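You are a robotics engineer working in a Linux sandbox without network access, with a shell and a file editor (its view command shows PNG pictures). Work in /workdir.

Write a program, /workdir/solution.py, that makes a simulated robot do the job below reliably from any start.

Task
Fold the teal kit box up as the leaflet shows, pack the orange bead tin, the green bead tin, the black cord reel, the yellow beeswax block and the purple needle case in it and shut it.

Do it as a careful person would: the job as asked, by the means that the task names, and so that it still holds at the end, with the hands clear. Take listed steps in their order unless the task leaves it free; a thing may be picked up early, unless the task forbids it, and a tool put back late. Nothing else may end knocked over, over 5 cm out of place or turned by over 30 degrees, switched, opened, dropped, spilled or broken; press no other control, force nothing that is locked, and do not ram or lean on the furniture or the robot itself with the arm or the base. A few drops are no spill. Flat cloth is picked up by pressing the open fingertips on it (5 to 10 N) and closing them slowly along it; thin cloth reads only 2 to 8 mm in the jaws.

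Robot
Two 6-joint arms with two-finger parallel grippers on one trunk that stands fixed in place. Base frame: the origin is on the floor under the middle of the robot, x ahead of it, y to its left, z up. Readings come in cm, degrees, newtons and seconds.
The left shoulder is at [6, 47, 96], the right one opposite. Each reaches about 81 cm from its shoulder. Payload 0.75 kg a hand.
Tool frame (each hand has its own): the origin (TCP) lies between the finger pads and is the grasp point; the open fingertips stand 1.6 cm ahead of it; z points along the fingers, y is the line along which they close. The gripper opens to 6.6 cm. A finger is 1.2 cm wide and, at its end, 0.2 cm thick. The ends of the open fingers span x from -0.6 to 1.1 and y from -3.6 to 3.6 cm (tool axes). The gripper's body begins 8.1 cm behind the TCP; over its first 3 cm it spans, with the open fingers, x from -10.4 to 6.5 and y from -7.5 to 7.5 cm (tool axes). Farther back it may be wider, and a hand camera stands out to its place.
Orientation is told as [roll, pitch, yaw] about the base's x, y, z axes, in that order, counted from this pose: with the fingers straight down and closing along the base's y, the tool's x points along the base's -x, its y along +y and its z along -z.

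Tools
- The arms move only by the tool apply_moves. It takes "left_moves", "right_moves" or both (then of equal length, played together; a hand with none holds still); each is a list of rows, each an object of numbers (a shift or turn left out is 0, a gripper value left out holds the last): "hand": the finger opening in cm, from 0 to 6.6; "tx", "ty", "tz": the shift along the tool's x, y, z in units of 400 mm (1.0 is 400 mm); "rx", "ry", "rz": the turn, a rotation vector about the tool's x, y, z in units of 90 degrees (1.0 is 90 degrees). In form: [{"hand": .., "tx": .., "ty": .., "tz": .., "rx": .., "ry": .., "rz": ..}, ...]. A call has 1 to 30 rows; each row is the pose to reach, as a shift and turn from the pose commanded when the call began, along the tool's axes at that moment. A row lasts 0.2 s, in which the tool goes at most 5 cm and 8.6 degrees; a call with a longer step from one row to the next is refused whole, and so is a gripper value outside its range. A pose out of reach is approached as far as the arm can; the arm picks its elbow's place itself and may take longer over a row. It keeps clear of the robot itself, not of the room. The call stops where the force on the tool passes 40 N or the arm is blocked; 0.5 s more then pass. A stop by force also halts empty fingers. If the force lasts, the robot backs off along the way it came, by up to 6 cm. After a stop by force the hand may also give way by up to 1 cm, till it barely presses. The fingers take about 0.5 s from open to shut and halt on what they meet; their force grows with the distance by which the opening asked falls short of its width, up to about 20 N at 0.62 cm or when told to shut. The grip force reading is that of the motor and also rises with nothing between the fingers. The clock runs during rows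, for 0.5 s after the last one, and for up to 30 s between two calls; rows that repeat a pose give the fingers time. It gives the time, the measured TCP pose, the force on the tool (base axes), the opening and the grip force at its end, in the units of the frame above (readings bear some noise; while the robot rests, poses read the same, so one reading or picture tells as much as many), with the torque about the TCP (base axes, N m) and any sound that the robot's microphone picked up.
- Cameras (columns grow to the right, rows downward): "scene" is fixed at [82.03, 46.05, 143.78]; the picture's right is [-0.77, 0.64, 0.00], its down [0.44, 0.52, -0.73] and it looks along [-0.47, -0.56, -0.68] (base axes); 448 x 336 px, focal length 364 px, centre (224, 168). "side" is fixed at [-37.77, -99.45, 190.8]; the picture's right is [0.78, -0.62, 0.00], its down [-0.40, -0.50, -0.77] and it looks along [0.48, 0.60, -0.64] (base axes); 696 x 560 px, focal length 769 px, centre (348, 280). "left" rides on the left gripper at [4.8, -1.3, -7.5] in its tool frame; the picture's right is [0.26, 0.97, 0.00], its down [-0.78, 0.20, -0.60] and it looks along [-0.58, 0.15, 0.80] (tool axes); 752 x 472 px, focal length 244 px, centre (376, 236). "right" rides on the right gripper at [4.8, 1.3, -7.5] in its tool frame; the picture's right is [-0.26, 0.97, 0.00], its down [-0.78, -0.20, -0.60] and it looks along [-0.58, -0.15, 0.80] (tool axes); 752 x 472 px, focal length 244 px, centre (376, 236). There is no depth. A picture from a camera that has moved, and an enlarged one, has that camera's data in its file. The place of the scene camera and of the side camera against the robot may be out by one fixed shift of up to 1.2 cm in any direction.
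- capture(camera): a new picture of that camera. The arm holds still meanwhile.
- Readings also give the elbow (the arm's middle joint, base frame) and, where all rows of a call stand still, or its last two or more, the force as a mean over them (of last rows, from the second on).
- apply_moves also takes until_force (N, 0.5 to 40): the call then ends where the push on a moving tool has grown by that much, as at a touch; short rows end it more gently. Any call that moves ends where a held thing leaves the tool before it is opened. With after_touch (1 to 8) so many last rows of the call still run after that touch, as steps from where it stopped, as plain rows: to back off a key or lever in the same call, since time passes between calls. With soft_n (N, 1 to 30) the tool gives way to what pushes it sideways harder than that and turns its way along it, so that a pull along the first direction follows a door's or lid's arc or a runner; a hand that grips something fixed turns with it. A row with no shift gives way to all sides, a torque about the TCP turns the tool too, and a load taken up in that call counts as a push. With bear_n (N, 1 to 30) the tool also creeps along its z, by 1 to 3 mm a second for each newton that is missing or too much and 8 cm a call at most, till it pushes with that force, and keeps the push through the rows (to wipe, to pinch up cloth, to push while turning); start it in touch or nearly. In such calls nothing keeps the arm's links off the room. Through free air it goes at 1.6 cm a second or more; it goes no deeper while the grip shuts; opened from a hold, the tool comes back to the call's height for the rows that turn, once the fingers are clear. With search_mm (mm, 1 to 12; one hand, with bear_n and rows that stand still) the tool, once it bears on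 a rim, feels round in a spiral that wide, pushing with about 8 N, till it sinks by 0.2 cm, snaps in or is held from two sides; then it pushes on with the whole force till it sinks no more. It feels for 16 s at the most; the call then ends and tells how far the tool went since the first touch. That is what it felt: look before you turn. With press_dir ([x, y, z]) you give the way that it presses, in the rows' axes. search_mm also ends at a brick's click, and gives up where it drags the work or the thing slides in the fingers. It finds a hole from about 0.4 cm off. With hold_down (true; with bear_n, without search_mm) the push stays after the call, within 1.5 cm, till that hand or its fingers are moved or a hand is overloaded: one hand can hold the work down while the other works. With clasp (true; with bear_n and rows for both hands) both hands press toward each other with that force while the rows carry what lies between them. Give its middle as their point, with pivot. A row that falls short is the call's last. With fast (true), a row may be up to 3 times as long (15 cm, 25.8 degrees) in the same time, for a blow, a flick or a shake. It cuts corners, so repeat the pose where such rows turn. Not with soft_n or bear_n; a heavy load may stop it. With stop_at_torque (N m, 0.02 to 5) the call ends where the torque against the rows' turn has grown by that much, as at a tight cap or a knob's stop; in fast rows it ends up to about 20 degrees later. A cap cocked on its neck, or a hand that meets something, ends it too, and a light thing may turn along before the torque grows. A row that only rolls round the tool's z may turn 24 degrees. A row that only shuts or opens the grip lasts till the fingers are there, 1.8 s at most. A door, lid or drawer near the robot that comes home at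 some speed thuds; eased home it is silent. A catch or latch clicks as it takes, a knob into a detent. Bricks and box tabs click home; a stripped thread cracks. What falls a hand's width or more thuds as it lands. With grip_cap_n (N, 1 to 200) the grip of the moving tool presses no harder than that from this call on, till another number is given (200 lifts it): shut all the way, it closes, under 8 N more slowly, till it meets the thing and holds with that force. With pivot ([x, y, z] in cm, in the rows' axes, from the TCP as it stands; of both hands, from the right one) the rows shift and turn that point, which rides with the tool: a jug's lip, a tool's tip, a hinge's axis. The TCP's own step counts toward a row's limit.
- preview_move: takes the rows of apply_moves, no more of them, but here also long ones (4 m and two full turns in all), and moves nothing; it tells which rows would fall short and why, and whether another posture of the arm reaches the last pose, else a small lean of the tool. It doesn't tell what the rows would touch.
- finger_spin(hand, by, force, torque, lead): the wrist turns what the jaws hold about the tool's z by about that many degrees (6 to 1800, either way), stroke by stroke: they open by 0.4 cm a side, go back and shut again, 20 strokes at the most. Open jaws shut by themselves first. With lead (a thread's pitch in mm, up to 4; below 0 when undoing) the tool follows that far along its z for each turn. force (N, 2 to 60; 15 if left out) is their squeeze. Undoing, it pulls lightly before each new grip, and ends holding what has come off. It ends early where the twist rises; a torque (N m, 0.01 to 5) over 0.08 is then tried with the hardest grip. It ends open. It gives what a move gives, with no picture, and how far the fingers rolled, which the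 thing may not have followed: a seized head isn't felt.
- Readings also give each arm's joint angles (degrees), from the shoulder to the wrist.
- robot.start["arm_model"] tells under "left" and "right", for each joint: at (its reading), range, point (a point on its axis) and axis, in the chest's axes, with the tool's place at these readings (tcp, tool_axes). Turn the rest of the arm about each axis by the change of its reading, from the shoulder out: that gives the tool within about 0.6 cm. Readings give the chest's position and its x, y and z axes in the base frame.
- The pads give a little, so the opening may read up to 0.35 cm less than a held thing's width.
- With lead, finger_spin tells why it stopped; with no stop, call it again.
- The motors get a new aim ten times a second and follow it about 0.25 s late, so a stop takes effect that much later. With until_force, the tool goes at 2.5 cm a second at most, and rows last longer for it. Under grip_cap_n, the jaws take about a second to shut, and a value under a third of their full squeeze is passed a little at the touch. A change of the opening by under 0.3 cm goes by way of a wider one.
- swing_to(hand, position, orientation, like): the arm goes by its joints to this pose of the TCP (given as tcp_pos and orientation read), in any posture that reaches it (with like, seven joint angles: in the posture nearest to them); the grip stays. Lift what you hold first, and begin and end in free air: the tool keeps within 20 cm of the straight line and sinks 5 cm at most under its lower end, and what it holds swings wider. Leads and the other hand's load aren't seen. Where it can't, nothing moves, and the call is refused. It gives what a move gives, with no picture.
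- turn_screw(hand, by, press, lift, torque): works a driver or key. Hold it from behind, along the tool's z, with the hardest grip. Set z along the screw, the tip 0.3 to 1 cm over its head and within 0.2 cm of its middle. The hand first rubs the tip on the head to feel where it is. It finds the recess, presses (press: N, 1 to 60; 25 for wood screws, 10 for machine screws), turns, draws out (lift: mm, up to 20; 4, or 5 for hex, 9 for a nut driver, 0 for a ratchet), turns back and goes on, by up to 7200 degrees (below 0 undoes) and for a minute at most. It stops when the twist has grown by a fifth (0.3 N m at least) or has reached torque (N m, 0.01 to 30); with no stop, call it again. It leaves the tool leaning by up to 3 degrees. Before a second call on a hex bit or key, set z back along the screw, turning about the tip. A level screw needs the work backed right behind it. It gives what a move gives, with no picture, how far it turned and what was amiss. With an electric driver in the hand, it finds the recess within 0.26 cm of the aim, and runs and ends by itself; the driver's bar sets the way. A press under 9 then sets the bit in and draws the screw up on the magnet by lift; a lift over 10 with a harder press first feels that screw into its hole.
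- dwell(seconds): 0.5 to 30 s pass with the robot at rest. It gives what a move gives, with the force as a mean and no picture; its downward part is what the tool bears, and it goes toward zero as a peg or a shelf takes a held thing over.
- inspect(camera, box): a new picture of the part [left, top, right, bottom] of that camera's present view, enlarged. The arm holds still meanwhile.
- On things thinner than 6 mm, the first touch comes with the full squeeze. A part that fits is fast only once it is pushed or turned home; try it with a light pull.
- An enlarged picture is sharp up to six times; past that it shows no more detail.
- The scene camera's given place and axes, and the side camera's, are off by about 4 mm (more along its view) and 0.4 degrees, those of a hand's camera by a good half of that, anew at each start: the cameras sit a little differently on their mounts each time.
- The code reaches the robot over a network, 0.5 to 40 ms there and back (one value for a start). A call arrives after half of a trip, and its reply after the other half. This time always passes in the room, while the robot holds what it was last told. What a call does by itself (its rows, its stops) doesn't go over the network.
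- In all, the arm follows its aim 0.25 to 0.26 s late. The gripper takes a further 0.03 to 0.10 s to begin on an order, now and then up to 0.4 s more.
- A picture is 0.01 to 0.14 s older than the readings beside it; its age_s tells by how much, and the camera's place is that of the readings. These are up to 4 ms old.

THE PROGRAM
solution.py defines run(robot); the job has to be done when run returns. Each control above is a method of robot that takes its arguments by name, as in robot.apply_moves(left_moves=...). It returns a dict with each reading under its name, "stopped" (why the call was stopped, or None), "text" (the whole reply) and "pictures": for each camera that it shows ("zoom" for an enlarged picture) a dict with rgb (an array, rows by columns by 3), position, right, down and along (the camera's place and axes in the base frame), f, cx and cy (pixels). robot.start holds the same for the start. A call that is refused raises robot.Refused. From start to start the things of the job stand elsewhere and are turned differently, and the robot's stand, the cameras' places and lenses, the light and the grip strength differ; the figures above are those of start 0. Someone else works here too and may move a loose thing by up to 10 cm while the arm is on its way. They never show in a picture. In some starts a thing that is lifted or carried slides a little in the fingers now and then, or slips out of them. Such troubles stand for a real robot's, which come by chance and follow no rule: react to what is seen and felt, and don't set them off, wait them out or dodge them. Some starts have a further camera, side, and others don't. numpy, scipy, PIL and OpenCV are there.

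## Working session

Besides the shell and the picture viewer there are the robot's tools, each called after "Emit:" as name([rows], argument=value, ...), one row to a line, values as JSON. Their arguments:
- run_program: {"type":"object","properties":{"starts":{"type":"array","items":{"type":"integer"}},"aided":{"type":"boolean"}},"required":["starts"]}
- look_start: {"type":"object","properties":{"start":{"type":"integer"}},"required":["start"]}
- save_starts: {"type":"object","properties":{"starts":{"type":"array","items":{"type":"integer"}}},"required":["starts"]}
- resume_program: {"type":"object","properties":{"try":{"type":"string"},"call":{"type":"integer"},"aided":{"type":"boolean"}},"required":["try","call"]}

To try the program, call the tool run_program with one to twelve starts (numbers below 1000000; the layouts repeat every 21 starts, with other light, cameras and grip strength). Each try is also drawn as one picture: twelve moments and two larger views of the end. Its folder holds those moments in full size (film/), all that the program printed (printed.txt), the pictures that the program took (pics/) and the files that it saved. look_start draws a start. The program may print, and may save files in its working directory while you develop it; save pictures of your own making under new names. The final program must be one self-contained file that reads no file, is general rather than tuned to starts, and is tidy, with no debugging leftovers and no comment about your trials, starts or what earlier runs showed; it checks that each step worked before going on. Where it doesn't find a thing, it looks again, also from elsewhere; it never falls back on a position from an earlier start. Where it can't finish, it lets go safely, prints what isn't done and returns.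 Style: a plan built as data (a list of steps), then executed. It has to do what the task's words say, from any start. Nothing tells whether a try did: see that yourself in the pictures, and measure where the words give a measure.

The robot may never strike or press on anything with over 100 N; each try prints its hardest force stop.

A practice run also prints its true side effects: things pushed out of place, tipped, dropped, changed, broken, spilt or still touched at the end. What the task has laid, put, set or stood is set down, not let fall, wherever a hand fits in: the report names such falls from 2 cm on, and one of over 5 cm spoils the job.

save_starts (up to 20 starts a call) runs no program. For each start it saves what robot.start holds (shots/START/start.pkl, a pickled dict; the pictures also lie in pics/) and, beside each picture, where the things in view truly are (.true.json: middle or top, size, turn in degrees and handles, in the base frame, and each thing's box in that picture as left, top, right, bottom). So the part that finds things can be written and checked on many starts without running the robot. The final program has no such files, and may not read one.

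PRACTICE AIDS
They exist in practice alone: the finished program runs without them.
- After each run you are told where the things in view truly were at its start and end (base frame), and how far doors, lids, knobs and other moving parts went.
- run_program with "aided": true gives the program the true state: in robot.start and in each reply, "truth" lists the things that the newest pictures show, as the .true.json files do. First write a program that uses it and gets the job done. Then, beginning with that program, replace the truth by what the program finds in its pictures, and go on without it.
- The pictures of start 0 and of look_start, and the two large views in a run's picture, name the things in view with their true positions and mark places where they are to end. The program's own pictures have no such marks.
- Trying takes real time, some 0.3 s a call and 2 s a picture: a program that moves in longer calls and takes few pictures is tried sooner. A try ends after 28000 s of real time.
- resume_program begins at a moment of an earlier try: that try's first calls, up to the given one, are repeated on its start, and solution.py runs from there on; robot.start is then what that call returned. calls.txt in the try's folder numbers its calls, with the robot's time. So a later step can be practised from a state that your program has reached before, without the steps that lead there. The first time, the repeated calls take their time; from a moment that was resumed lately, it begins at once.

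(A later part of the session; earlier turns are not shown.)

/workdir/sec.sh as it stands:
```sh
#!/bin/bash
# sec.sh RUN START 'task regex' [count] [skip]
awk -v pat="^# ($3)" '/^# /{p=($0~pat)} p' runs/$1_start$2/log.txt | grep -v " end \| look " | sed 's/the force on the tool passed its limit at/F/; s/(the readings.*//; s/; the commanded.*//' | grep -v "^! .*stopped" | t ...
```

```bash
cd /workdir && cat src/e_job.py
```

```text
# ---------------------------------------------------------------- where the box can stand

GRID = np.mgrid[28:59:2, -2:47:2, -180:180:10]
PLACES = GRID.reshape(3, -1).T.astype(float)
PARKS = {'left': Way(np.array([28.0, 48, 108]), FINGERS_DOWN, ZERO),
         'right': Way(np.array([30.0, -46, 108]), FINGERS_DOWN, ZERO)}


def grid_links():
    """Pairs of neighbouring places, and how far the card shifts and turns between them."""
    cells, links = np.indices(GRID.shape[1:]).reshape(3, -1).T, []
    for step in np.mgrid[-1:2, -1:2, -1:2].reshape(3, -1).T[14:]:
        ends = cells + step
        ends[:, 2] %= GRID.shape[3]
        keep = np.flatnonzero(np.all((ends >= 0) & (ends < GRID.shape[1:]), 1))
        links.append((keep, np.ravel_multi_index(ends[keep].T, GRID.shape[1:]), np.tile(step * [2, 2, 2.5], (len(keep), 1))))
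    return [np.concatenate(part) for part in zip(*links)]


LINKS = grid_links()


BALANCE, SLUGGISHNESS = np.array([0, 4.5]), 170
WORKPLACE = np.array([38.0, 12.0])
LEANS = (0, -12, 12, -24, 24, -35, 35)


def handles(box):
    """Ways to take hold of the box at the origin: pinching a raised side, or pressing on the flat card."""
    pinches, spots = [], [BALANCE]
    for side, sign in (('left', -1), ('right', 1)):
        if box[side + ' side'] > 45:
            spot = along_card((2.8, box[side + ' side']), face=0)
            pinches += [Way(on_table(((8.65 + spot[0]) * sign, 1), spot[1]), aim_tool(-UP, X * flip), grip=0) for flip in (1, -1)]
        elif box[side + ' side'] < 8:
            spots += [(10.7 * sign, -8.6), (10.7 * sign, 8.4)]
    return pinches + [Way(on_table(spot, CARD), aim_tool(-UP, Y * flip), grip=0.8)
                      for spot in spots for flip in (1, -1) if len(pinches) < 4]


def trailing(hold):
    """The links that flat card follows when it is dragged by one spot, and so trails behind it."""
    first, _, step = LINKS
    spot, spin = hold.point[:2], np.radians(step[:, 2] * 4)
    lever = spot - BALANCE
    arm = (lever @ [1, 1j]) * np.exp(1j * (np.radians(PLACES[first, 2]) + spin / 2))
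    swing = np.imag(np.conj(arm) * (step[:, :2] @ [1, 1j])) + spin * (lever @ spot)
    return abs(swing / (lever @ lever + SLUGGISHNESS) - spin) < 0.035


# ---------------------------------------------------------------- the job

class Job:
    """What is known about the box, the things and the room, and the moves that all tasks share."""

    def __init__(self, robot):
        self.robot, self.room = robot, Room()
        self.left, self.right = self.arms = Arm(robot, 'left'), Arm(robot, 'right')
        self.left.other, self.right.other = self.right, self.left
        self.box, self.things, self.views, self.maps = None, {}, [], {}
        self.parked, self.stuck, self.astray = set(), set(), set()
        self.active = self.left

    def note(self, *values):
        pass

    # ------------------------------------------------------------ getting about

    def travel(self, arm, way, alone=True):
        """Goes by the joints to a waypoint in free air, over the lowest arch that clears everything."""
        other = arm.other
        if alone and other.side not in self.parked:
            self.travel(other, PARKS[other.side], alone=False)
            self.parked.add(other.side)
        self.parked.discard(arm.side)
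        self.active = arm
        first, last, routes = arm.joints, inverse(arm.side, way.tcp, way.rot)[0], []
        for before, after in ((0, 0), (0, 7), (7, 0), (7, 7), (0, 16), (16, 0), (16, 16), (28, 28)):
            corners = [first, first - np.radians(before) * np.eye(6)[1], last - np.radians(after) * np.eye(6)[1], last]
            poses = [forward(arm.side, q)[:2] for q in densify(corners, 0.16)]
            room = self.room.clearance(arm.side, *map(np.array, zip(*poses)), self.box)
            spare = min(0, room.min() - min(2, room[0], room[-1]) + 0.3)
            routes.append((spare, [corners[i] for i, lift in ((1, before), (2, after)) if lift]))
            if spare == 0:
                break
        for q in max(routes, key=lambda route: route[0])[1]:
            arm.swing(Way(*forward(arm.side, q)[:2], ZERO))
        arm.swing(way._replace(grip=None, force=ZERO))

    def let_go(self):
        """Opens both hands where they are and draws them back clear of the box."""
        top = self.box.points(EDGES)[:, 2].max() - TABLE if self.box else 0
        for arm in self.arms[::-1]:
            for _ in range(2 * (arm.side not in self.parked)):
                try:
                    arm.rise(arm.way.point[2] - TABLE + 1.2)
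                    arm.move(arm.way.shifted(-5 * arm.way.rot[:, 2]))
                    arm.rise(max(12, top + 4))
                    break
                except Trouble:
                    continue

    # ------------------------------------------------------------ looking

    def shoot(self, arm, points=None):
        if arm.width < WIDE - 0.2:
            arm.move(arm.way.opened(WIDE), hold=1)
        if points is None:
            return View(self.robot.capture(camera=arm.side)['pictures'][arm.side], arm)
        return View(self.robot.inspect(camera=arm.side, box=zoom_box(arm, points))['pictures']['zoom'], arm)

    def visit(self, lookouts, score):
        """Goes to the best lookout that the arm finds a way to."""
        for _ in range(4):
            best = score.argmax()
            try:
                self.travel(lookouts.arm, lookouts.way(best))
                return best
            except Trouble:
                score = score - 9 * (norm(lookouts.joints - lookouts.joints[best], axis=1) < 0.5)
        raise Trouble(f'the {lookouts.arm.side} hand gets to no place to look from')

    def scan(self, arm, area, views, count):
        """Adds pictures until each point of an area has been seen twice from nearby, or for `count` times."""
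        spots = area[np.linspace(0, len(area) - 1, 9).astype(int)]
        lookouts = Lookouts(arm, self.room, self.box, spots, (32, 42), (0, 22))
        sees = lookouts.sees(area) & (norm(area - lookouts.eyes[:, None], axis=2) < 48)
        for _ in range(count):
            seen = sum((np.isfinite(view.colours(area[None])[0, :, 0]) & (norm(area - view.eye, axis=1) < 48)
                        for view in views), np.zeros(len(area)))
            gain = sees @ np.clip(2 - seen, 0, 2) ** 2 / len(area)
            if gain.max() < 0.04:
                break
            self.visit(lookouts, gain - 0.02 * lookouts.effort)
            views.append(self.shoot(arm))

    @staticmethod
    def match_blank(guesses, view):
        """The best fit of the flat blank to one picture whose camera may be well off."""
        fits = []
        for guess in guesses:
            box = refine(guess, [view], guess.state, FLAT_DOUBT, (2.5, 1.6, 0.8, 0.4, 0.2, 0.15), wobble=LOOSE_CAMERA)[0]
            found, due = agreement(box, [view])
            fits.append((found.sum() - 0.4 * due.sum(), found.sum() / max(due.sum(), 60), box, view.match(box, 0.15)))
            view.wobble = np.zeros(6)
            view.pose_camera()
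        return max(fits, key=lambda fit: fit[0])[1:]

    def find_blank(self):
        """Finds the flat blank, from high above the table."""
        area = grid_points((22, -10), (11, 15), 4, 0).reshape(-1, 3)
        lookouts = Lookouts(self.left, self.room, None, [on_table((43, y)) for y in (6, 16, 26)], (48,), (0, 15, 25))
        score = lookouts.sees(area).mean(1) - 0.1 * lookouts.effort
        for _ in range(5):
            used = self.visit(lookouts, score)
            view, scene = self.shoot(self.left), View(self.robot.capture(camera='scene')['pictures']['scene'])
            guesses = search(Box([42, 18] + [0] * (STATE - 2)), [view, scene], 20)
            share, box, match = self.match_blank([fine for guess in guesses for fine in search(guess, [view], 4, 0)], view)
            if share > 0.65:
                return box, match
            score -= 0.5 * (norm(lookouts.joints - lookouts.joints[used], axis=1) < 1)
        raise Trouble("the flat box isn't to be seen")

    def calibrate(self):
        """Learns the arms' zero errors and the cameras' seats from varied pictures of the blank."""
        self.box, first = self.find_blank()
        matches, points = [first], self.box.points(EDGES[::12])
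        spots = [self.box.at(x, y) for x, y in ((0, 5), (-9, -6), (9, -6), (-8, 17), (8, 17))]
        for arm, distances, slants in ((self.left, (22, 30), (0, 20, 35)), (self.right, (24, 32, 42), (0, 20, 35, 50))):
            lookouts = Lookouts(arm, self.room, self.box, spots, distances, slants)
            worth = lookouts.sees(points).mean(1) / norm(lookouts.eyes - points.mean(0), axis=1)
            novelty, chosen = np.full(len(worth), 2.0), []
            for _ in range(7):
                chosen.append((worth * novelty).argmax())
                novelty = np.minimum(novelty, norm((lookouts.joints - lookouts.joints[chosen[-1]]) * [2, 2, 2, 1.3, 1.6, 0.6], axis=1))
            for i in sorted(chosen, key=lambda i: -lookouts.joints[i, 5] * np.sign(arm.joints[5])):
                self.visit(lookouts, -norm(lookouts.joints - lookouts.joints[i], axis=1))
                view = self.shoot(arm)
                share, _, match = self.match_blank(search(self.box, [view], 8, 10), view)
                matches += [match] * int(share > 0.6)
            if sum(match.view.arm is arm for match in matches) < 3:
                raise Trouble(f"the {arm.side} hand's camera doesn't make out the box")
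        for scale in (3, 1, 0.3, 0.08):
            self.box = adjust(self.box, matches, self.box.state, FLAT_DOUBT, scale, arms=self.arms)[0]
        for arm in self.arms:
            arm.take_stock()
        self.views = [match.view for match in matches]

    def survey(self):
        """Calibrates, maps the table and finds the five things."""
        self.calibrate()
        self.scan(self.right, grid_points((25, -26), (11, 11), 4, 0).reshape(-1, 3), self.views, 4)
        self.scan(self.left, grid_points((28, 18), (12, 10), 4, 0).reshape(-1, 3), self.views, 2)
        self.room.chart(self.views, self.box)
        self.spot(THINGS, self.views)
        for thing in THINGS:
            if thing not in self.things:
                self.seek(thing)
        self.room.rightmost = min(place[1] for place in self.things.values())

    def spot(self, things, views, slack=0):
        """Tells which of these things show in the pictures, and notes where if they are more than `slack` off."""
        top = TopView(views, MAP_POINTS + UP * 1.9, self.room.bare(self.box))
        spots = {thing: spot for thing in things if (spot := spot_thing(thing, top, self.room.usable)) is not None}
        for thing, spot in spots.items():
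            if norm(spot - self.things.get(thing, ZERO)[:2]) > slack:
                like = top.like(thing) * (norm(top.points[..., :2] - spot, axis=2) < thing.radius + 0.3)
                offsets = (top.points[..., :2] - spot) @ [1, 1j]
                self.things[thing] = np.array([*spot, np.degrees(np.angle(np.sum(like * offsets ** 2))) / 2])
        return list(spots)

    def seek(self, thing):
        """Looks for a thing round where it was last seen, then all over the table."""
        last_seen = [place[:2] for other, place in self.things.items() if other is thing]
        for middle in last_seen + [(42, -10), (42, 12), (42, 32), (38, 52)]:
            views = []
            area = grid_points(np.subtract(middle, 16), (9, 9), 4, 0).reshape(-1, 3)
            self.scan(self.left if middle[1] > 5 else self.right, area[(area[:, 0] > 22) & (area[:, 0] < 66)], views, 3)
            if views and self.spot([thing], views):
                return
        raise Trouble(f"the {thing.name} isn't to be found")

    def look(self, expected=None, looks=1):
        """Fits the model to new pictures; the creases that were worked on may be far from what is expected."""
        expected = expected or {}
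        prior = self.box.folded(expected)
        for _ in range(3):
            if self.look_near(prior, list(expected), looks):
                return
            views = [self.views[-1], View(self.robot.capture(camera='scene')['pictures']['scene'])]
            guesses = [fine for guess in search(prior, views, 24, count=4) for fine in search(guess, views[:1], 4, 10, 1)]
            fits = [fit_box(guess, views[:1], self.doubt(guess, list(expected)))[0] for guess in guesses]
            prior = prior.moved(max(fits, key=lambda fit: merit(fit, views[:1])).place)
        raise Trouble("the box can't be made out")

    @staticmethod
    def doubt(box, worked, bent=3):
        """How far each part of the state may be off."""
        doubt = {name: bent if box[name] > 20 else 3 if abs(box[name]) > 0.5 or bent > 3 else 0.05 for name in NAMES[1:]}
        doubt.update({name: (40, 9)[name == 'inner wall'] for name in worked})
        if box['front wall'] > UPRIGHT:
            doubt.update({name: 1 for name in LOCKED if name != 'front wall' or name not in worked})
        return np.array([3, 3, 10, *doubt.values()], float)

    def look_near(self, prior, worked, looks):
        """Takes pictures of where the box should be until the model fits them; False if it never does."""
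        moved = CARRIED[EDGE_PANEL][:, [NAMES.index(name) for name in worked]].any(1)
        outline, focus = prior.points(EDGES[::10]), prior.points(EDGES[moved | ~moved.any()][::4])
        lookouts = Lookouts(self.left, self.room, prior, [outline.mean(0), (outline.mean(0) + focus.mean(0)) / 2], (30, 37), (0, 17, 32))
        score = (lookouts.sees(outline).mean(1) + lookouts.sees(focus).mean(1) - 0.07 * lookouts.effort
                 - 0.006 * norm(lookouts.eyes - focus.mean(0), axis=1) - 0.5 * lookouts.sights[:, 2])
        self.views = []
        for count in range(4):
            used = self.visit(lookouts, score)
            score -= 0.6 * (lookouts.sights @ lookouts.sights[used] > cos(26))
            self.views = self.views[-2:] + [self.shoot(self.left, outline if count < 2 else None)]
            fits = [fit_box(prior, self.views, self.doubt(prior, worked))]
            if fits[0][2] < 0.8:
                fits += [fit_box(guess, self.views, self.doubt(prior, worked, (3, 9)[count > 1]))
                         for start in [prior] + [self.box] * (count > 0) for guess in search(start, self.views, 12, 30, 1)]
            box, spread, share = max(fits, key=lambda fit: merit(fit[0], self.views))
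            self.note('look', count, share, spread[[SLOT[name] for name in worked]])
            sharp = all(spread[SLOT[name]] < 1.2 + 2 * count for name in worked if name in SEEN_WELL)
            if share > 0.8 - 0.07 * count and sharp and count + 1 >= looks:
                self.update(box.folded(LOCKED) if box['front wall'] > UPRIGHT else box)
                return True
        return False

    def update(self, box):
        """Takes a new state of the box; what is packed goes along with it."""
        for thing in filter(self.inside, self.things):
< truncated lines 274-318 >
...ip(1.5 - gap, 0, 9) + 1.5 * self.crowding(box.moved(ZERO).points(FACES), PLACES)
        holds, links, starts = [(arm, hold) for arm in self.arms for hold in handles(box)], [], []
        here = norm(wrap(PLACES - box.place) * [1, 1, 0.25], axis=1)
        for k, (arm, hold) in enumerate(holds):
            held = self.room.leeway_at(arm.side, [hold, hold.shifted(UP * 6)], np.vstack([PLACES, box.place])) > 0.6
            usable = held[LINKS[0]] & held[LINKS[1]] & (trailing(hold) if hold.grip else True)
            first, last, step = (part[usable] for part in LINKS)
            length = norm(step * [1, 1, 2 if hold.grip else 1], axis=1) * (1 + (arm is self.right))
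            links.append((first + k * count, last + k * count, length * (toll[first] + toll[last]) / 4))
            cells = np.flatnonzero(held[:-1])
            links.append((cells + k * count, cells + len(holds) * count, np.full(len(cells), 22.0)))
            if held[-1] and here[cells].min() < 4:
                starts.append(k * count + cells[here[cells].argmin()])
        if not starts:
            raise Trouble('the box is out of reach')
        first, last, cost = (np.concatenate(part) for part in zip(*links))
        graph = sparse.csr_matrix((cost, (first, last)), shape=(count * (len(holds) + 1),) * 2)
        costs, sources, _ = csgraph.dijkstra(graph, False, starts, return_predecessors=True, min_only=True)
        worth, still = np.zeros(count), np.ones(count, bool)
        for i, task in enumerate(tasks[:7]):
            if task not in self.maps:
                self.maps[task] = np.minimum(self.fitness(task, box, PLACES).max(0), self.room.gap_at(box, PLACES) + 0.5)
            still &= self.maps[task] > (1.2 if i else 0.8)
            worth += still * (22 + 3 * np.minimum(self.maps[task], 3)) * bool(task.course(box, 1))
            box = box.folded(task.outcome)
        worth += (14 * np.minimum(self.maps[tasks[0]], 3) - 1e4 * (self.maps[tasks[0]] <= 0.8) - 3 * toll
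                  - 18 * self.crowding(self.workspace(tasks[0]), PLACES))
        totals = costs - np.tile(worth, len(holds) + 1)
        nodes = [totals.argmin()]
        if totals[nodes[0]] > 5e3:
            raise Trouble(f'there is no room to work on the {tasks[0].name}')
        while sources[nodes[0]] >= 0:
            nodes.insert(0, sources[nodes[0]])
        self.note('route', PLACES[nodes[-1] % count], self.maps[tasks[0]][nodes[-1] % count], costs[nodes[-1]], len({node // count for node in nodes}))
        holds_used, cells = np.divmod(nodes, count)
        return *holds[holds_used[0]], PLACES[cells[np.cumprod(holds_used == holds_used[0]) > 0]], PLACES[cells]

    def slide(self, arm, hold, places):
        """Slides the box through places."""
        first = hold.placed(self.box.place)
        path = [hold.placed(place) for place in places[min(1, len(places) - 1):]]
        self.travel(arm, first.shifted(UP * 7))
        if hold.grip:
            arm.settle(first.shifted(UP * 1.2), within=0.3, tries=1)
            arm.move(first, step=0.5)
            arm.bear(first, press=7, hold=3)
            arm.bear(*path, press=7, hold=3)
            self.note('dragged', hold.point[:2], places[-1], path[-1].point - arm.where().point)
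            arm.bear(path[-1].shifted((path[-1].point - arm.where().point) * [1, 1, 0]), press=7, hold=3)
            arm.way = arm.where()
        else:
            arm.move(first.shifted(UP * 4).opened(4.5), first.opened(4.5), hold=1)
            arm.move(first, hold=2)
            if arm.width < 0.08:
                return arm.rise(9)
            arm.move(*[way.shifted(UP * 0.15) for way in [first] + path], angle=7)
            arm.move(path[-1], hold=1)
            arm.move(path[-1].opened(4.5), hold=1)
        arm.rise(9)
        self.update(self.box.moved(places[-1]))

    def clear_away(self, task, places):
        """Puts aside what is in the way of the box at these places and of the task at the last; tells if anything was."""
        card, workspace = self.box.moved(ZERO).points(FACES), self.workspace(task)
        uses = [(card, place) for place in places[2:]] + [(workspace, places[-1])]
        blocking = {thing: None for points, place in uses for thing, gap in self.gaps(points, place[None]).items() if gap < 0.9}
        taken = np.concatenate([points @ turn(UP * place[2]).T + place * [1, 1, 0] for points, place in [(card, self.box.place)] + uses])
        for thing in blocking:
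            if thing in self.stuck:
                raise Trouble(f"the {thing.name} is in the box's way")
            spots = self.free_spots(thing, taken)
            spots[:, 3] += 0.5 * abs(norm(spots[:, :2] - WORKPLACE, axis=1) - task.ASIDE)
            self.note('aside', thing.name, len(spots))
            if not self.transfer(thing, spots, 0):
                self.stuck.add(thing)
        return bool(blocking)

    def make_ready(self, tasks):
        """Brings the box to a place where the first task can be done, and tells how to do it there."""
        task, self.stuck = tasks[0], set()
        for _ in range(14):
            if not self.ready(task):
                arm, hold, stretch, route = self.choose_route(tasks)
                if not self.clear_away(task, route):
                    self.slide(arm, hold, stretch)
                    self.stuck = set()
            elif not self.clear_away(task, self.box.place[None]):
                return task.choices[self.fitness(task, self.box, self.box.place[None]).argmax()]
            self.look()
        raise Trouble(f"the box doesn't get to a place for the {task.name}")

    # ------------------------------------------------------------ moving the things

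    def free_spots(self, thing, taken):
        """Places on the table for a thing, as rows of x, y, direction and cost."""
        spots = grid_points((29, self.room.rightmost), (13, int((66 - self.room.rightmost) / 2.5)), 2.5, 0).reshape(-1, 3)
        others = np.array([on_table(place) for other, place in self.things.items() if other is not thing])
        room = np.minimum.reduce([distance_to(spots, taken) - 1, distance_to(spots, others) - 1.5,
                                  lookup(self.room.to_clutter, spots) - 1]) - thing.radius
        return np.array([(x, y, angle, -min(spare, 4)) for (x, y, _), spare in zip(spots, room) if spare > 1.5
                         for angle in range(0, 360, 45)]).reshape(-1, 4)

    def onward(self, thing, spots, slots):
        """For each spot, the leeway with which a hand could take a thing on from there to one of its slots."""
        best = np.full(len(spots), -9.0)
        for arm in self.arms:
            for closing, lean in ((closing, lean) for closing in (90, 270) for lean in LEANS):
                ways = [thing.grasp(closing, lean).shifted(UP * height) for height in (0, 7)]
                at_slot = self.room.leeway_at(arm.side, ways, slots).max()
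                best = np.maximum(best, np.minimum(at_slot, self.room.leeway_at(arm.side, ways, spots)))
        return best.reshape(-1, 8).max(1).repeat(8) if thing.round else best

    def grasps(self, thing, arm):
        """Ways to grasp the thing where it lies, for the thing at the origin, each with its cost."""
        place, card, options = self.things[thing], KDTree(np.vstack([self.box.points(EDGES), self.box.points(FACES)])), []
        others = [(spot[:2], other.radius * 0.9) for other, spot in self.things.items() if other is not thing]
        for closing in range(0, 360, 15 if thing.round else 90):
            for lean in LEANS:
                way = thing.grasp(closing, lean)
                spare = self.room.leeway_at(arm.side, [way, way.shifted(UP * 7)], place[None])[0]
                if spare > 0.4:
                    fingers = way.placed(place).tcp + finger_backs(way.grip) @ way.placed(place).rot.T
                    room = min(card.query(fingers)[0].min() - 0.5, *[norm(fingers[:4, :2] - at, axis=1).min() - radius for at, radius in others])
                    lengthwise = closing % 180 == 0 and not thing.round
                    options.append((abs(lean) / 8 + 4 * lengthwise - min(spare, 2.5) - 4 * min(room, 1.2), closing, way))
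        return options

    def low_path(self, thing, first, last):
        """Waypoints on which a held thing just clears the table, the other things and the card."""
        others = [(*place[:2], TABLE + 2.5, other.radius) for other, place in self.things.items() if other is not thing]
        obstacles = np.vstack([np.pad(self.box.points(EDGES), ((0, 0), (0, 1))), others])
        path = [first] + between(first, last, 2, 6)
        gaps = norm(np.array([way.point for way in path])[:, None, :2] - obstacles[:, :2], axis=2) - obstacles[:, 3]
        heights = obstacles[:, 2] - TABLE + 0.9 - 1.2 * np.maximum(0, gaps - thing.radius - 1.2)
        return [way.shifted(UP * max(1.3, height)).opened(0) for way, height in zip(path, heights.max(1))]

    def choose_transfer(self, thing, targets, floor):
        """The arm, the grasp and the target for the cheapest way of moving a thing to one of the targets."""
        options, passable, place = [], [], self.things[thing]
        for arm in self.arms:
            enough = len(options) + (900 if floor else 70)
            for cost, closing, way in sorted(self.grasps(thing, arm), key=lambda option: option[0]):
                if len(options) > enough:
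                    break
                places = targets[:, :3] - UP * (closing + 90) * thing.round
                spare = self.room.leeway_at(arm.side, [way, way.shifted(UP * 6)], places)
                costs = cost + targets[:, 3] - np.minimum(spare, 2.5) + abs(wrap(places[:, 2] - place[2])) / 120
                if thing.round or closing % 180 or not floor:
                    options += [(costs[i] + (arm is self.right), arm, way, places[i]) for i in np.argsort(costs) if spare[i] > 0.4][:6]
        for cost, arm, way, target in sorted(options, key=lambda option: option[0])[:150]:
            path = self.low_path(thing, way.placed(place), way.placed(target))
            height = max(each.point[2] for each in path) - way.point[2]
            room = self.room.clearance(arm.side, np.array([w.tcp for w in path]), np.array([w.rot for w in path]), self.box, 0)
            if room.min() > -0.1 and height < 7.5:
                passable.append((cost + height, arm, way, target))
                if len(passable) > 11:
                    break
        return min(passable, key=lambda option: option[0])[1:] if passable else None

    def transfer(self, thing, targets, floor):
        """Moves a thing to the best of some targets; False if no hand can get it to any of them."""
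        for count in range(5):
            choice = self.choose_transfer(thing, targets, floor) if len(targets) else None
            if not choice:
                return False
            arm, way, target = choice
            before = self.things[thing]
            self.travel(arm, way.placed(before).shifted(UP * 7))
            view = self.shoot(arm)
            seen = measure_thing(thing, view, before[:2], self.room.bare(self.box))
            self.note('measured', arm.side, before, seen, target)
            if seen is None:
                in_view = self.spot([thing], [view])
                if not in_view:
                    self.seek(thing)
                if not (in_view and count):
                    continue
                seen = self.things[thing]
            seen[2] = before[2] + wrap(seen[2] - before[2], 90) * (not thing.round)
            self.things[thing] = seen
            if norm(seen[:2] - before[:2]) < 1.5 and abs(seen[2] - before[2]) < 20:
                break
        else:
            raise Trouble(f"the {thing.name} can't be made out")
        self.astray.add(thing)
        self.carry(arm, thing, way.placed(self.things[thing]), way.placed(target), floor)
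        self.astray.remove(thing)
        self.things[thing] = target.copy()
        return True

    def carry(self, arm, thing, pick, put, floor):
        """Picks a thing up, carries it low and sets it down on a floor."""
        path, put = self.low_path(thing, pick, put), put.shifted(UP * floor)
        arm.settle(pick.shifted(UP * 2.6), within=0.15)
        arm.move(pick, step=1, hold=1)
        arm.move(pick.opened(0), hold=3, grip_cap_n=12)
        width, top = arm.width, np.argmax([way.point[2] for way in path]) + 1
        short = np.clip(arm.where().point[2] - pick.point[2], 0, 0.6)
        path = [way.shifted(UP * short) for way in path]
        for ways in ([], path[:1], path[1:top], path[top:]):
            if ways:
                arm.settle(*ways, within=0.2, tries=2, step=3.3)
            self.note('carry', arm.width, short, arm.where().point - arm.way.point, max([0] + [way.point[2] - pick.point[2] for way in ways]))
            if not min(thing.width, thing.height) - 0.6 < arm.width < thing.length + 0.6:
                raise Trouble(f"the {thing.name} isn't in the hand")
        arm.move(put.opened(0), step=1, hold=2)
        arm.move(put.opened(width + 0.9), hold=2, grip_cap_n=200)
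        arm.move(put.shifted(UP * 6).opened(None))
        arm.rise(10)

    # ------------------------------------------------------------ carrying out the plan

    def attempt(self, tasks):
        """One go at the first of the tasks, and a look at what came of it."""
        task = tasks[0]
        try:
            choice = self.make_ready(tasks)
            expected = task.attempt(self, choice) or {}
        except Trouble as trouble:
            print(f'{task.name}: {trouble}')
            self.let_go()
            expected = {}
        self.look({name: expected.get(name, self.box[name]) for name in task.outcome}, task.looks)
        while self.astray:
            self.seek(self.astray.pop())
        task.review(self)

    def carry_out(self, tasks, later):
        """Works on a step's tasks, the handiest first, until all are done."""
        tried = dict.fromkeys(tasks, 0)
        while pending := [task for task in tasks if not task.done(self)]:
            pending.sort(key=lambda task: (tried[task] // task.patience, not tried[task] % task.patience, not self.ready(task)))
            if tried[pending[0]] == pending[0].tries:
                raise Trouble(f"the {pending[0].name} doesn't stay as it should")
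            tried[pending[0]] += 1
            self.attempt(pending + later)


FLAT_DOUBT = np.array([20, 20, 30] + [0.01] * (STATE - 3))
LOOSE_CAMERA = np.array([2, 2, 2, 0.06, 0.06, 0.06])
SEEN_WELL = [name for name in NAMES if name not in ('wall top', 'inner wall', 'flap')]


def run(robot):
    job, plan = Job(robot), make_plan()
    try:
        job.survey()
        while plan:
            job.carry_out(plan[0][1], [task for _, tasks in plan[1:] for task in tasks])
            plan.pop(0)
    except Trouble as trouble:
        print(f'Stopped, because {trouble}. Not done: ' + '; '.join(text for text, _ in plan) + '.')
        job.let_go()
```

```bash
cd /workdir && cat lid.sh; grep -n '^#' runs/094_start17/log.txt | cut -c1-120 | tail -40; tail -1 runs/094_start17/printed.txt
```

```text
#!/bin/bash
# lid.sh RUN START task last first
./sec.sh $1 $2 "$3" 900 | awk -v m=${4:-1} -v k=${5:-1} '/^# /{n++} n>=k&&n<=m' | grep -v "carry\|aside\|measured\|held thing\|dragged" | sed 's/^ *[0-9]* //; s/\[\[\([-0-9.,]*\)\],\[\([-0-9.,]*\)\]\]/(\1 \2)/; s/ | / /; s/  */ /g; s/\([0-9]\.[0-9]\)[0-9]/\1/g; s/FW[0-9]* WT[0-9]* IW[0-9]* //; s/ t0//'
12:# left side call 66 t=87
20:# left side call 76 t=108
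28:# right side call 88 t=131
40:# right side call 120 t=187
49:# right side call 131 t=207
57:# right side call 141 t=227
65:# right side call 153 t=250
72:# right front ear call 166 t=282
79:# left back ear call 175 t=303
86:# right back ear call 184 t=323
93:# left front ear call 194 t=345
102:# wall top call 212 t=383
111:# wall top call 233 t=418
118:# wall top call 250 t=446
125:# front wall call 262 t=470
151:# inner wall call 333 t=585
184:# left back ear call 379 t=668
191:# right back ear call 389 t=695
199:# left wing call 401 t=724
211:# left wing call 434 t=780
218:# left wing call 450 t=807
225:# right wing call 462 t=829
235:# right wing call 484 t=866
243:# right wing call 494 t=886
250:# flap call 506 t=908
259:# flap call 524 t=933
271:# flap call 555 t=987
279:# back wall call 565 t=1007
302:# back wall call 624 t=1101
311:# yellow beeswax block call 645 t=1137
321:# purple needle case call 663 t=1161
331:# orange bead tin call 684 t=1190
341:# green bead tin call 699 t=1210
352:# black cord reel call 721 t=1240
362:# lid call 741 t=1266
381:# lid call 792 t=1334
401:# lid call 847 t=1406
421:# lid call 895 t=1470
443:# lid call 941 t=1544
461:# lid call 979 t=1599
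LS25 LS68 LS84 RS17 RS23 RS68 RS78 RS81 RF79 LB79 RB80 LF81 WT12 WT28 WT60 FW28 IW96 LB103 RB104 LW8 LW60 LW99 RW32 RW68 RW97 ! FL7 FL37 FL66 BW20 BW27 yellow+ purple+ orange+ green+ black+ ! LID35 ! LID49 ! LID67 LID67 ! LID70 ! LID69 TROUBLE the lid doesn't stay as it should | calls 1025 t 1665 real 1639 cpu 38
```

```bash
cd /workdir && sed -n 271,320p src/e_job.py; sed -n 271,312p runs/094_start17/log.txt | cut -c1-230
```

```text
    def update(self, box):
        """Takes a new state of the box; what is packed goes along with it."""
        for thing in filter(self.inside, self.things):
            self.things[thing][:2] = box.at(*(on_table(self.things[thing]) - self.box.origin) @ self.box.axes)[:2]
        self.box = box

    # ------------------------------------------------------------ moving the box

    def loose_things(self):
        return [thing for thing in self.things if not self.inside(thing)]

    def inside(self, thing):
        x, y, _ = (on_table(self.things[thing]) - self.box.origin) @ self.box.axes
        return abs(x) < 7.3 and -4.4 < y < 4.8 and self.box['front wall'] > UPRIGHT

    def gaps(self, points, places):
        """How far each loose thing is from the low ones of these points, at each place of the box."""
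        points, axes = points[points[:, 2] < TABLE + 3], turn(places[:, 2:] * UP)
        return {thing: distance_to(np.einsum('ni,nij->nj', on_table(self.things[thing]) - places * [1, 1, 0], axes), points)
                - thing.radius for thing in self.loose_things()}

    def crowding(self, points, places):
        """What it costs that these points come near the loose things, at each place of the box."""
        return sum((np.clip(4 - gap, 0, 3) / 3 + (gap < 1.5) * (1 + 40 * (thing in self.stuck))
                    for thing, gap in self.gaps(points, places).items()), np.zeros(len(places)))

    def fitness(self, task, box, places):
        """The leeway that a task has at each place of the box, for each of its choices."""
        box = box.moved(ZERO)
        return np.array([np.min([self.room.leeway_at(side, ways, places) for side, ways in task.course(box, choice).items()]
                                + [np.full(len(places), 9.0)], 0) for choice in task.choices])

    def workspace(self, task):
        """The card, the hands' low parts in a task and what else it needs free, for the box at the origin."""
        box = self.box.moved(ZERO)
        hands = [way.tcp + WHOLE_HAND @ way.rot.T for ways in task.course(box, task.choices[0]).values() for way in ways]
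        return np.concatenate([box.points(FACES), task.KEEP_FREE, *[hand[hand[:, 2] < TABLE + 3] for hand in hands]])

    def ready(self, task):
        here = self.box.place[None]
        return (self.fitness(task, self.box, here).max() > 0.3 and self.room.gap_at(self.box, here)[0] > -1.5
                and self.crowding(self.workspace(task), here)[0] < 40)

    def choose_route(self, tasks):
        """The cheapest way to a place that suits the next tasks: its first hold and stretch, and all its places."""
        box, count = self.box, len(PLACES)
        gap = self.room.gap_at(box, PLACES)
        toll = 1 + 25 * np.clip(1.5 - gap, 0, 9) + 1.5 * self.crowding(box.moved(ZERO).points(FACES), PLACES)
        holds, links, starts = [(arm, hold) for arm in self.arms for hold in handles(box)], [], []
        here = norm(wrap(PLACES - box.place) * [1, 1, 0.25], axis=1)
# flap call 555 t=987
  558 scoop [[-1.8,1.46],[2.03,0.23]] w4.02 g0 F-0/-0 | FL39 @35.1,6.5,-20 t0
  559 grip [[0.5,1.36],[0.8,1.26]] w0.31 g21 F5/-1 | FL65 @35.2,6.4,-21 t0
  560 turned [[-0.97,1.01],[-0.82,1.15]] w0.20 g21 F6/0 | FL131 @34.9,6.4,-20 t0
  565 look 0 0.88 [0.71] w6.59 g0 F-4/0 | FL68 @35.2,6.6,-20 t0
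= est FW90 WT83 IW96 FL66 LS90 LF90 LB103 LW98 RS90 RF90 RB103 RW97 @35.4,6.2,-20
= tru FW89 WT84 IW96 FL68 LS89 LF90 LB102 LW98 RS89 RF90 RB102 RW98 @35.2,6.6,-20 t0
  565 end w6.59 g0 F-4/0 | FL68 @35.2,6.6,-20 t0
# back wall call 565 t=1007
  565 aside yellow beeswax block 160 w6.59 g0 F-4/0 | BW0 LID0 FL68 @35.2,6.6,-20 t0
  567 measured left [29.0,62.55,45.0] [28.73,62.08,45.0] [29.0,-4.95,45.0] w6.59 g0 F3/-1 | BW0 LID0 FL68 @35.2,6.6,-20 t0
  570 carry 2.73 0.00 [-0.23,-0.33,-0.28] 0 w2.73 g10 F1/-0 | BW0 LID0 FL68 @35.2,6.6,-20 t0
  573 carry 2.73 0.00 [0.02,0.06,-0.18] 1.30 w2.73 g10 F2/-0 | BW0 LID0 FL68 @35.2,6.6,-20 t0
  575 carry 2.73 0.00 [0.08,-0.04,0.06] 5.56 w2.73 g11 F-4/-1 | BW0 LID0 FL68 @35.2,6.6,-20 t0
  576 carry 2.73 0.00 [-0.04,0.05,-0.03] 5.56 w2.73 g11 F1/-1 | BW0 LID0 FL68 @35.2,6.6,-20 t0
  580 aside orange bead tin 176 w6.59 g0 F-4/-0 | BW0 LID0 FL68 @35.2,6.6,-20 t0
  583 measured left [31.5,55.05,-30.0] [31.76,54.77,146.31] [49.0,5.05,-15.0] w6.59 g0 F2/-0 | BW0 LID0 FL68 @35.2,6.6,-20 t0
  589 carry 3.59 0.00 [0.02,0.11,-0.05] 0 w3.59 g12 F5/-0 | BW0 LID0 FL68 @35.2,6.6,-20 t0
  592 carry 3.59 0.00 [0.05,-0.05,0.21] 1.30 w3.59 g13 F-6/-0 | BW0 LID0 FL68 @35.2,6.6,-20 t0
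  593 carry 3.59 0.00 [-0.01,-0.03,0.12] 5.39 w3.59 g12 F0/0 | BW0 LID0 FL68 @35.2,6.6,-20 t0
  595 carry 3.59 0.00 [-0.08,-0.13,-0.01] 5.39 w3.59 g13 F1/-0 | BW0 LID0 FL68 @35.2,6.6,-20 t0
  601 look 0 0.77 [] w6.59 g0 F2/0 | BW0 LID0 FL68 @35.2,6.6,-20 t0
  603 look 1 0.76 [] w6.59 g0 F-5/0 | BW0 LID0 FL68 @35.2,6.6,-20 t0
  611 hold [-0.3,0.0,-0.23] 21.40 w3.51 g0 F21/2 | BW-0 LID0 FL68 @35.2,6.6,-20 t0
  614 grip [[16.77,1.82],[16.96,1.74]] w0.20 g21 F2/21 | BW-0 LID0 FL68 @35.2,6.6,-20 t0
  615 raised [[-4.27,17.3],[-4.14,17.45]] w0.20 g21 F1/19 | BW-0 LID46 FL29 @35.3,6.3,-21 t6
  622 look 0 0.92 [1.44,2.05] w6.59 g0 F-3/-2 | BW22 LID19 FL51 @35.1,5.8,-21 t0
  624 look 1 0.89 [0.84,1.07] w6.59 g0 F1/-3 | BW22 LID19 FL51 @35.1,5.8,-21 t0
= est FW90 WT83 IW96 BW20 LID21 FL51 LS90 LF90 LB102 LW98 RS90 RF90 RB103 RW98 @35.4,5.5,-21
= tru FW89 WT94 IW85 BW22 LID19 FL51 LS90 LF90 LB102 LW98 RS90 RF90 RB102 RW98 @35.1,5.8,-21 t0
  624 end w6.59 g0 F1/-3 | BW22 LID19 FL51 @35.1,5.8,-21 t0
# back wall call 624 t=1101
  632 hold [-0.24,-0.12,-0.28] 21.10 w3.51 g0 F21/2 | BW22 LID19 FL51 @35.1,5.8,-21 t0
  635 grip [[12.99,11.18],[13.19,11.19]] w0.20 g20 F3/22 | BW22 LID18 FL51 @35.1,5.8,-21 t0
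  636 raised [[-4.26,17.1],[-4.13,17.25]] w0.20 g22 F-1/20 | BW22 LID32 FL30 @35.3,6.0,-21 t4
  643 look 0 0.90 [1.77,2.21] w6.59 g0 F-5/-4 | BW31 LID20 FL50 @35.3,6.1,-21 t0
  645 look 1 0.86 [0.91,1.15] w6.59 g0 F1/-2 | BW31 LID20 FL50 @35.3,6.1,-21 t0
= est FW90 WT83 IW96 BW27 LID24 FL49 LS90 LF90 LB103 LW98 RS90 RF90 RB103 RW97 @35.6,5.8,-21
= tru FW89 WT94 IW85 BW31 LID20 FL50 LS90 LF90 LB102 LW98 RS90 RF90 RB102 RW98 @35.3,6.1,-21 t0
  645 end w6.59 g0 F1/-2 | BW31 LID20 FL50 @35.3,6.1,-21 t0
# yellow beeswax block call 645 t=1137
  647 measured left [29.0,-4.95,45.0] [29.25,-4.7,45.0] [31.4,5.3,-21.31] w6.59 g0 F-0/-2 |  @35.3,6.1,-21 t0
```

```bash
cd /workdir && tail -1 runs/094_start15/printed.txt; ./lid.sh 094 15 'back wall' 3 | cut -c1-200;  ./lid.sh 094 17 'lid' 2 | cut -c1-200
```

```text
LS22 LS68 LS82 RS31 RS68 RS77 RS61 RS88 LF77 RF78 LB75 RB81 WT10 WT29 WT63 FW26 IW96 LB104 RB104 LW7 LW65 LW100 RW38 RW66 RW97 FL55 FL67 BW24 BW28 yellow+ purple- purple+ orange+ green+ black+ ! LID42 ! LID41 ! LID41 ! LID42 LID92 | calls 1050 t 1681 real 1660 cpu 63
# back wall call 533 t=957
route [34.0,12.0,-10.0] 1.3 20.6 1 w6.6 g0 F-4/0 BW-0 LID-0 FL68 @58.9,26.5,99
route [34.0,12.0,-10.0] 1.3 21.1 1 w6.6 g0 F2/-0 BW-0 LID-0 FL68 @58.9,26.5,99
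hold [-0.0,-0.1,-0.1] 21.9 w3.5 g0 F22/2 BW-0 LID-0 FL68 @34.3,11.5,-10
grip (16.9,1.7 17.0,1.7) w0.1 g33 F3/21 BW-0 LID-0 FL67 @34.3,11.5,-10
raised (-4.2,17.2 -4.1,17.3) w0.1 g33 F0/19 BW-0 LID43 FL29 @34.5,11.2,-10 t5
= est BW24 LID18 FL51 LS90 LF90 LB103 LW99 RS90 RF90 RB103 RW95 @34.0,10.7,-10
= tru BW25 LID18 FL51 LS90 LF90 LB102 LW100 RS90 RF90 RB103 RW97 @34.4,10.7,-10
# back wall call 601 t=1062
hold [-0.1,-0.0,-0.2] 20.0 w3.5 g0 F20/2 BW25 LID18 FL51 @34.4,10.7,-10
grip (12.7,11.5 12.9,11.6) w0.1 g33 F2/20 BW25 LID17 FL51 @34.4,10.7,-10 t1
raised (-4.2,17.1 -4.1,17.2) w0.1 g33 F-2/19 BW25 LID33 FL31 @34.4,10.4,-10 t4
= est BW28 LID18 FL51 LS90 LF90 LB103 LW99 RS90 RF90 RB103 RW95 @33.8,10.1,-10
= tru BW30 LID17 FL51 LS90 LF90 LB102 LW100 RS90 RF90 RB102 RW97 @34.3,10.0,-10
# lid call 741 t=1266
route [38.0,16.0,-10.0] 2.5 5.8 1 w6.5 g0 F-5/-0 BW31 LID20 FL50 @35.7,5.6,-20
hold [-0.2,-0.2,-0.3] 23.9 w3.4 g0 F24/1 BW31 LID20 FL50 @37.7,16.2,-11
over (-3.0,17.9 1.7,13.3) w6.5 g0 F-4/21 BW31 LID31 FL50 @37.7,16.3,-11
bend (-0.6,16.4 1.7,13.3) w3.9 g0 F-5/21 BW31 LID35 FL66 @37.7,16.3,-11
bend (-1.0,16.1 1.7,13.3) w3.9 g1 F-5/21 BW31 LID36 FL74 @37.7,16.3,-11
bend (-1.1,15.4 1.6,13.2) w3.5 g0 F-1/21 BW31 LID38 FL87 @37.7,16.3,-11
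bend (-1.2,14.8 1.7,12.9) w3.6 g0 F0/20 BW31 LID41 FL98 @37.7,16.3,-11
bend (-0.7,14.2 1.6,12.9) w2.7 g2 F0/20 BW31 LID43 FL112 @37.7,16.3,-11
bend (-0.2,14.3 1.8,13.0) w2.4 g4 F5/20 BW31 LID46 FL113 @37.7,16.3,-11
lead 126 (-7.2,12.0 -4.8,12.1) w2.4 g1 F3/21 BW31 LID65 FL72 @38.1,16.8,-10
! lid: the lid doesn't follow the fingers
= est BW32 LID35 FL65 LS90 LF90 LB103 LW98 RS90 RF90 RB103 RW98 @38.6,13.2,-1
= tru BW33 LID34 FL65 LS90 LF90 LB103 LW98 RS90 RF90 RB103 RW98 @38.3,13.5,-1
# lid call 792 t=1334
route [38.0,16.0,-10.0] 2.5 1.6 1 w6.5 g0 F-3/2 BW33 LID34 FL65 @38.3,13.5,-1
hold [-0.3,-0.2,-0.4] 23.7 w3.3 g0 F24/1 BW33 LID34 FL65 @37.8,16.3,-10
over (-2.2,17.5 2.5,12.9) w6.5 g0 F-5/21 BW33 LID42 FL65 @37.8,16.3,-10
bend (-0.4,15.5 2.5,12.7) w4.0 g1 F-5/22 BW33 LID50 FL75 @37.8,16.3,-10
bend (-0.6,15.2 2.5,12.6) w4.0 g1 F-2/21 BW33 LID50 FL81 @37.8,16.4,-10
bend (-0.5,14.5 2.5,12.4) w3.6 g0 F0/22 BW33 LID54 FL91 @37.8,16.4,-10
bend (-0.3,13.9 2.3,12.3) w3.0 g1 F-1/20 BW33 LID58 FL101 @37.8,16.4,-10
bend (0.3,13.3 2.1,12.3) w2.1 g5 F0/20 BW33 LID60 FL123 @37.8,16.4,-10
bend (0.4,13.5 2.5,12.2) w2.4 g1 F5/21 BW33 LID65 FL105 @37.8,16.4,-10
lead 126 (-6.4,11.4 -3.9,11.5) w2.4 g2 F4/21 BW33 LID70 FL99 @37.8,16.4,-10
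lead 144 (-9.1,9.3 -6.8,10.1) w2.3 g0 F1/22 BW33 LID82 FL67 @37.9,16.7,-9
! lid: the lid doesn't follow the fingers
= est BW31 LID49 FL63 LS90 LF90 LB106 LW98 RS90 RF90 RB105 RW98 @37.9,15.0,-3
= tru BW34 LID45 FL66 LS90 LF90 LB103 LW99 RS90 RF90 RB103 RW98 @37.7,15.3,-3
```

```bash
cd /workdir && for s in 7 11 15 16 17 0 1 2 5 6; do echo "== $s"; ./lid.sh 094 $s 'back wall' 1 | grep -a "^hold\|^grip\|^raised\|tru" | cut -c1-170; done
```

```text
== 7
hold [-0.2,-0.1,-0.2] 20.8 w3.5 g1 F21/1 BW-0 LID0 FL68 @34.6,13.9,-10
grip (16.7,1.5 16.9,1.5) w0.1 g25 F3/21 BW-0 LID-0 FL68 @34.6,13.9,-10
raised (-4.4,17.1 -4.2,17.2) w0.1 g25 F0/21 BW-0 LID13 FL36 @34.7,14.0,-11 t1
= tru BW40 FL53 LS89 LF90 LB102 LW100 RS89 RF90 RB103 RW97 @34.7,14.0,-11
== 11
== 15
hold [-0.0,-0.1,-0.1] 21.9 w3.5 g0 F22/2 BW-0 LID-0 FL68 @34.3,11.5,-10
grip (16.9,1.7 17.0,1.7) w0.1 g33 F3/21 BW-0 LID-0 FL67 @34.3,11.5,-10
raised (-4.2,17.2 -4.1,17.3) w0.1 g33 F0/19 BW-0 LID43 FL29 @34.5,11.2,-10 t5
= tru BW25 LID18 FL51 LS90 LF90 LB102 LW100 RS90 RF90 RB103 RW97 @34.4,10.7,-10
== 16
hold [-0.1,0.0,-0.1] 21.0 w3.5 g0 F21/1 BW-0 LID0 FL68 @35.9,13.9,-10
grip (16.7,1.8 16.9,1.8) w0.1 g27 F1/21 BW-0 LID-0 FL69 @35.9,13.9,-10
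raised (-4.0,17.4 -3.9,17.5) w0.1 g27 F2/19 BW-0 LID10 FL40 @35.9,13.7,-10 t1
= tru BW38 FL53 LS90 LF90 LB102 LW98 RS90 RF90 RB102 RW100 @35.8,13.3,-10
== 17
hold [-0.3,0.0,-0.2] 21.4 w3.5 g0 F21/2 BW-0 LID0 FL68 @35.2,6.6,-20
grip (16.7,1.8 16.9,1.7) w0.2 g21 F2/21 BW-0 LID0 FL68 @35.2,6.6,-20
raised (-4.2,17.3 -4.1,17.4) w0.2 g21 F1/19 BW-0 LID46 FL29 @35.3,6.3,-21 t6
= tru BW22 LID19 FL51 LS90 LF90 LB102 LW98 RS90 RF90 RB102 RW98 @35.1,5.8,-21
== 0
hold [0.0,-0.0,-0.3] 20.9 w3.5 g0 F21/2 BW-0 LID0 FL61 @33.5,20.0,0
grip (16.9,1.6 17.1,1.5) w0.2 g20 F4/20 BW-0 LID0 FL63 @33.5,20.0,0
raised (-4.3,17.1 -4.2,17.2) w0.2 g20 F0/20 BW-0 LID13 FL36 @33.7,20.0,-1 t1
= tru BW41 FL51 LS89 LF90 LB102 LW100 RS89 RF90 RB103 RW99 @33.7,20.1,-1
== 1
hold [-0.1,-0.2,-0.3] 21.1 w3.5 g0 F21/2 BW0 LID0 FL68 @36.4,6.0,-40
grip (16.9,2.0 17.0,1.9) w0.1 g28 F1/20 BW0 LID-0 FL68 @36.4,6.0,-40
raised (-3.9,17.3 -3.8,17.4) w0.1 g29 F0/19 BW0 LID11 FL38 @36.4,6.1,-40 t1
= tru BW41 FL53 LS90 LF90 LB102 LW99 RS89 RF90 RB102 RW98 @36.5,6.1,-40
== 2
hold [-0.1,-0.1,-0.6] 20.4 w3.4 g0 F20/2 BW-0 LID0 FL68 @34.9,15.1,-9
grip (16.8,1.9 17.0,1.8) w0.1 g33 F3/21 BW-0 LID-0 FL70 @34.9,15.2,-9
raised (-4.2,17.0 -4.1,17.2) w0.1 g34 F0/19 BW-0 LID12 FL37 @35.0,15.3,-10 t1
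= tru BW42 FL53 LS89 LF90 LB102 LW99 RS90 RF90 RB102 RW97 @35.0,15.3,-10
== 5
hold [-0.0,-0.1,-0.2] 23.5 w3.4 g0 F24/1 BW0 LID0 FL68 @35.9,7.8,-40
grip (16.8,1.7 16.9,1.6) w0.2 g23 F3/22 BW0 LID-0 FL66 @35.9,7.8,-40
raised (-3.9,17.2 -3.8,17.3) w0.2 g23 F0/20 BW0 LID11 FL39 @35.9,7.9,-40
= tru BW39 FL53 LS89 LF90 LB102 LW99 RS90 RF90 RB103 RW99 @36.0,7.9,-40
== 6
hold [0.4,-0.3,-0.2] 18.6 w3.5 g1 F19/2 BW-0 LID0 FL68 @35.6,15.5,0
grip (16.8,1.8 17.0,1.7) w0.1 g33 F3/19 BW-0 LID-0 FL67 @35.6,15.5,0
raised (-4.2,17.1 -4.1,17.3) w0.1 g34 F0/20 BW-0 LID12 FL37 @35.7,15.5,0 t1
= tru BW41 FL53 LS89 LF90 LB103 LW99 RS90 RF90 RB103 RW97 @35.7,15.6,-1
```

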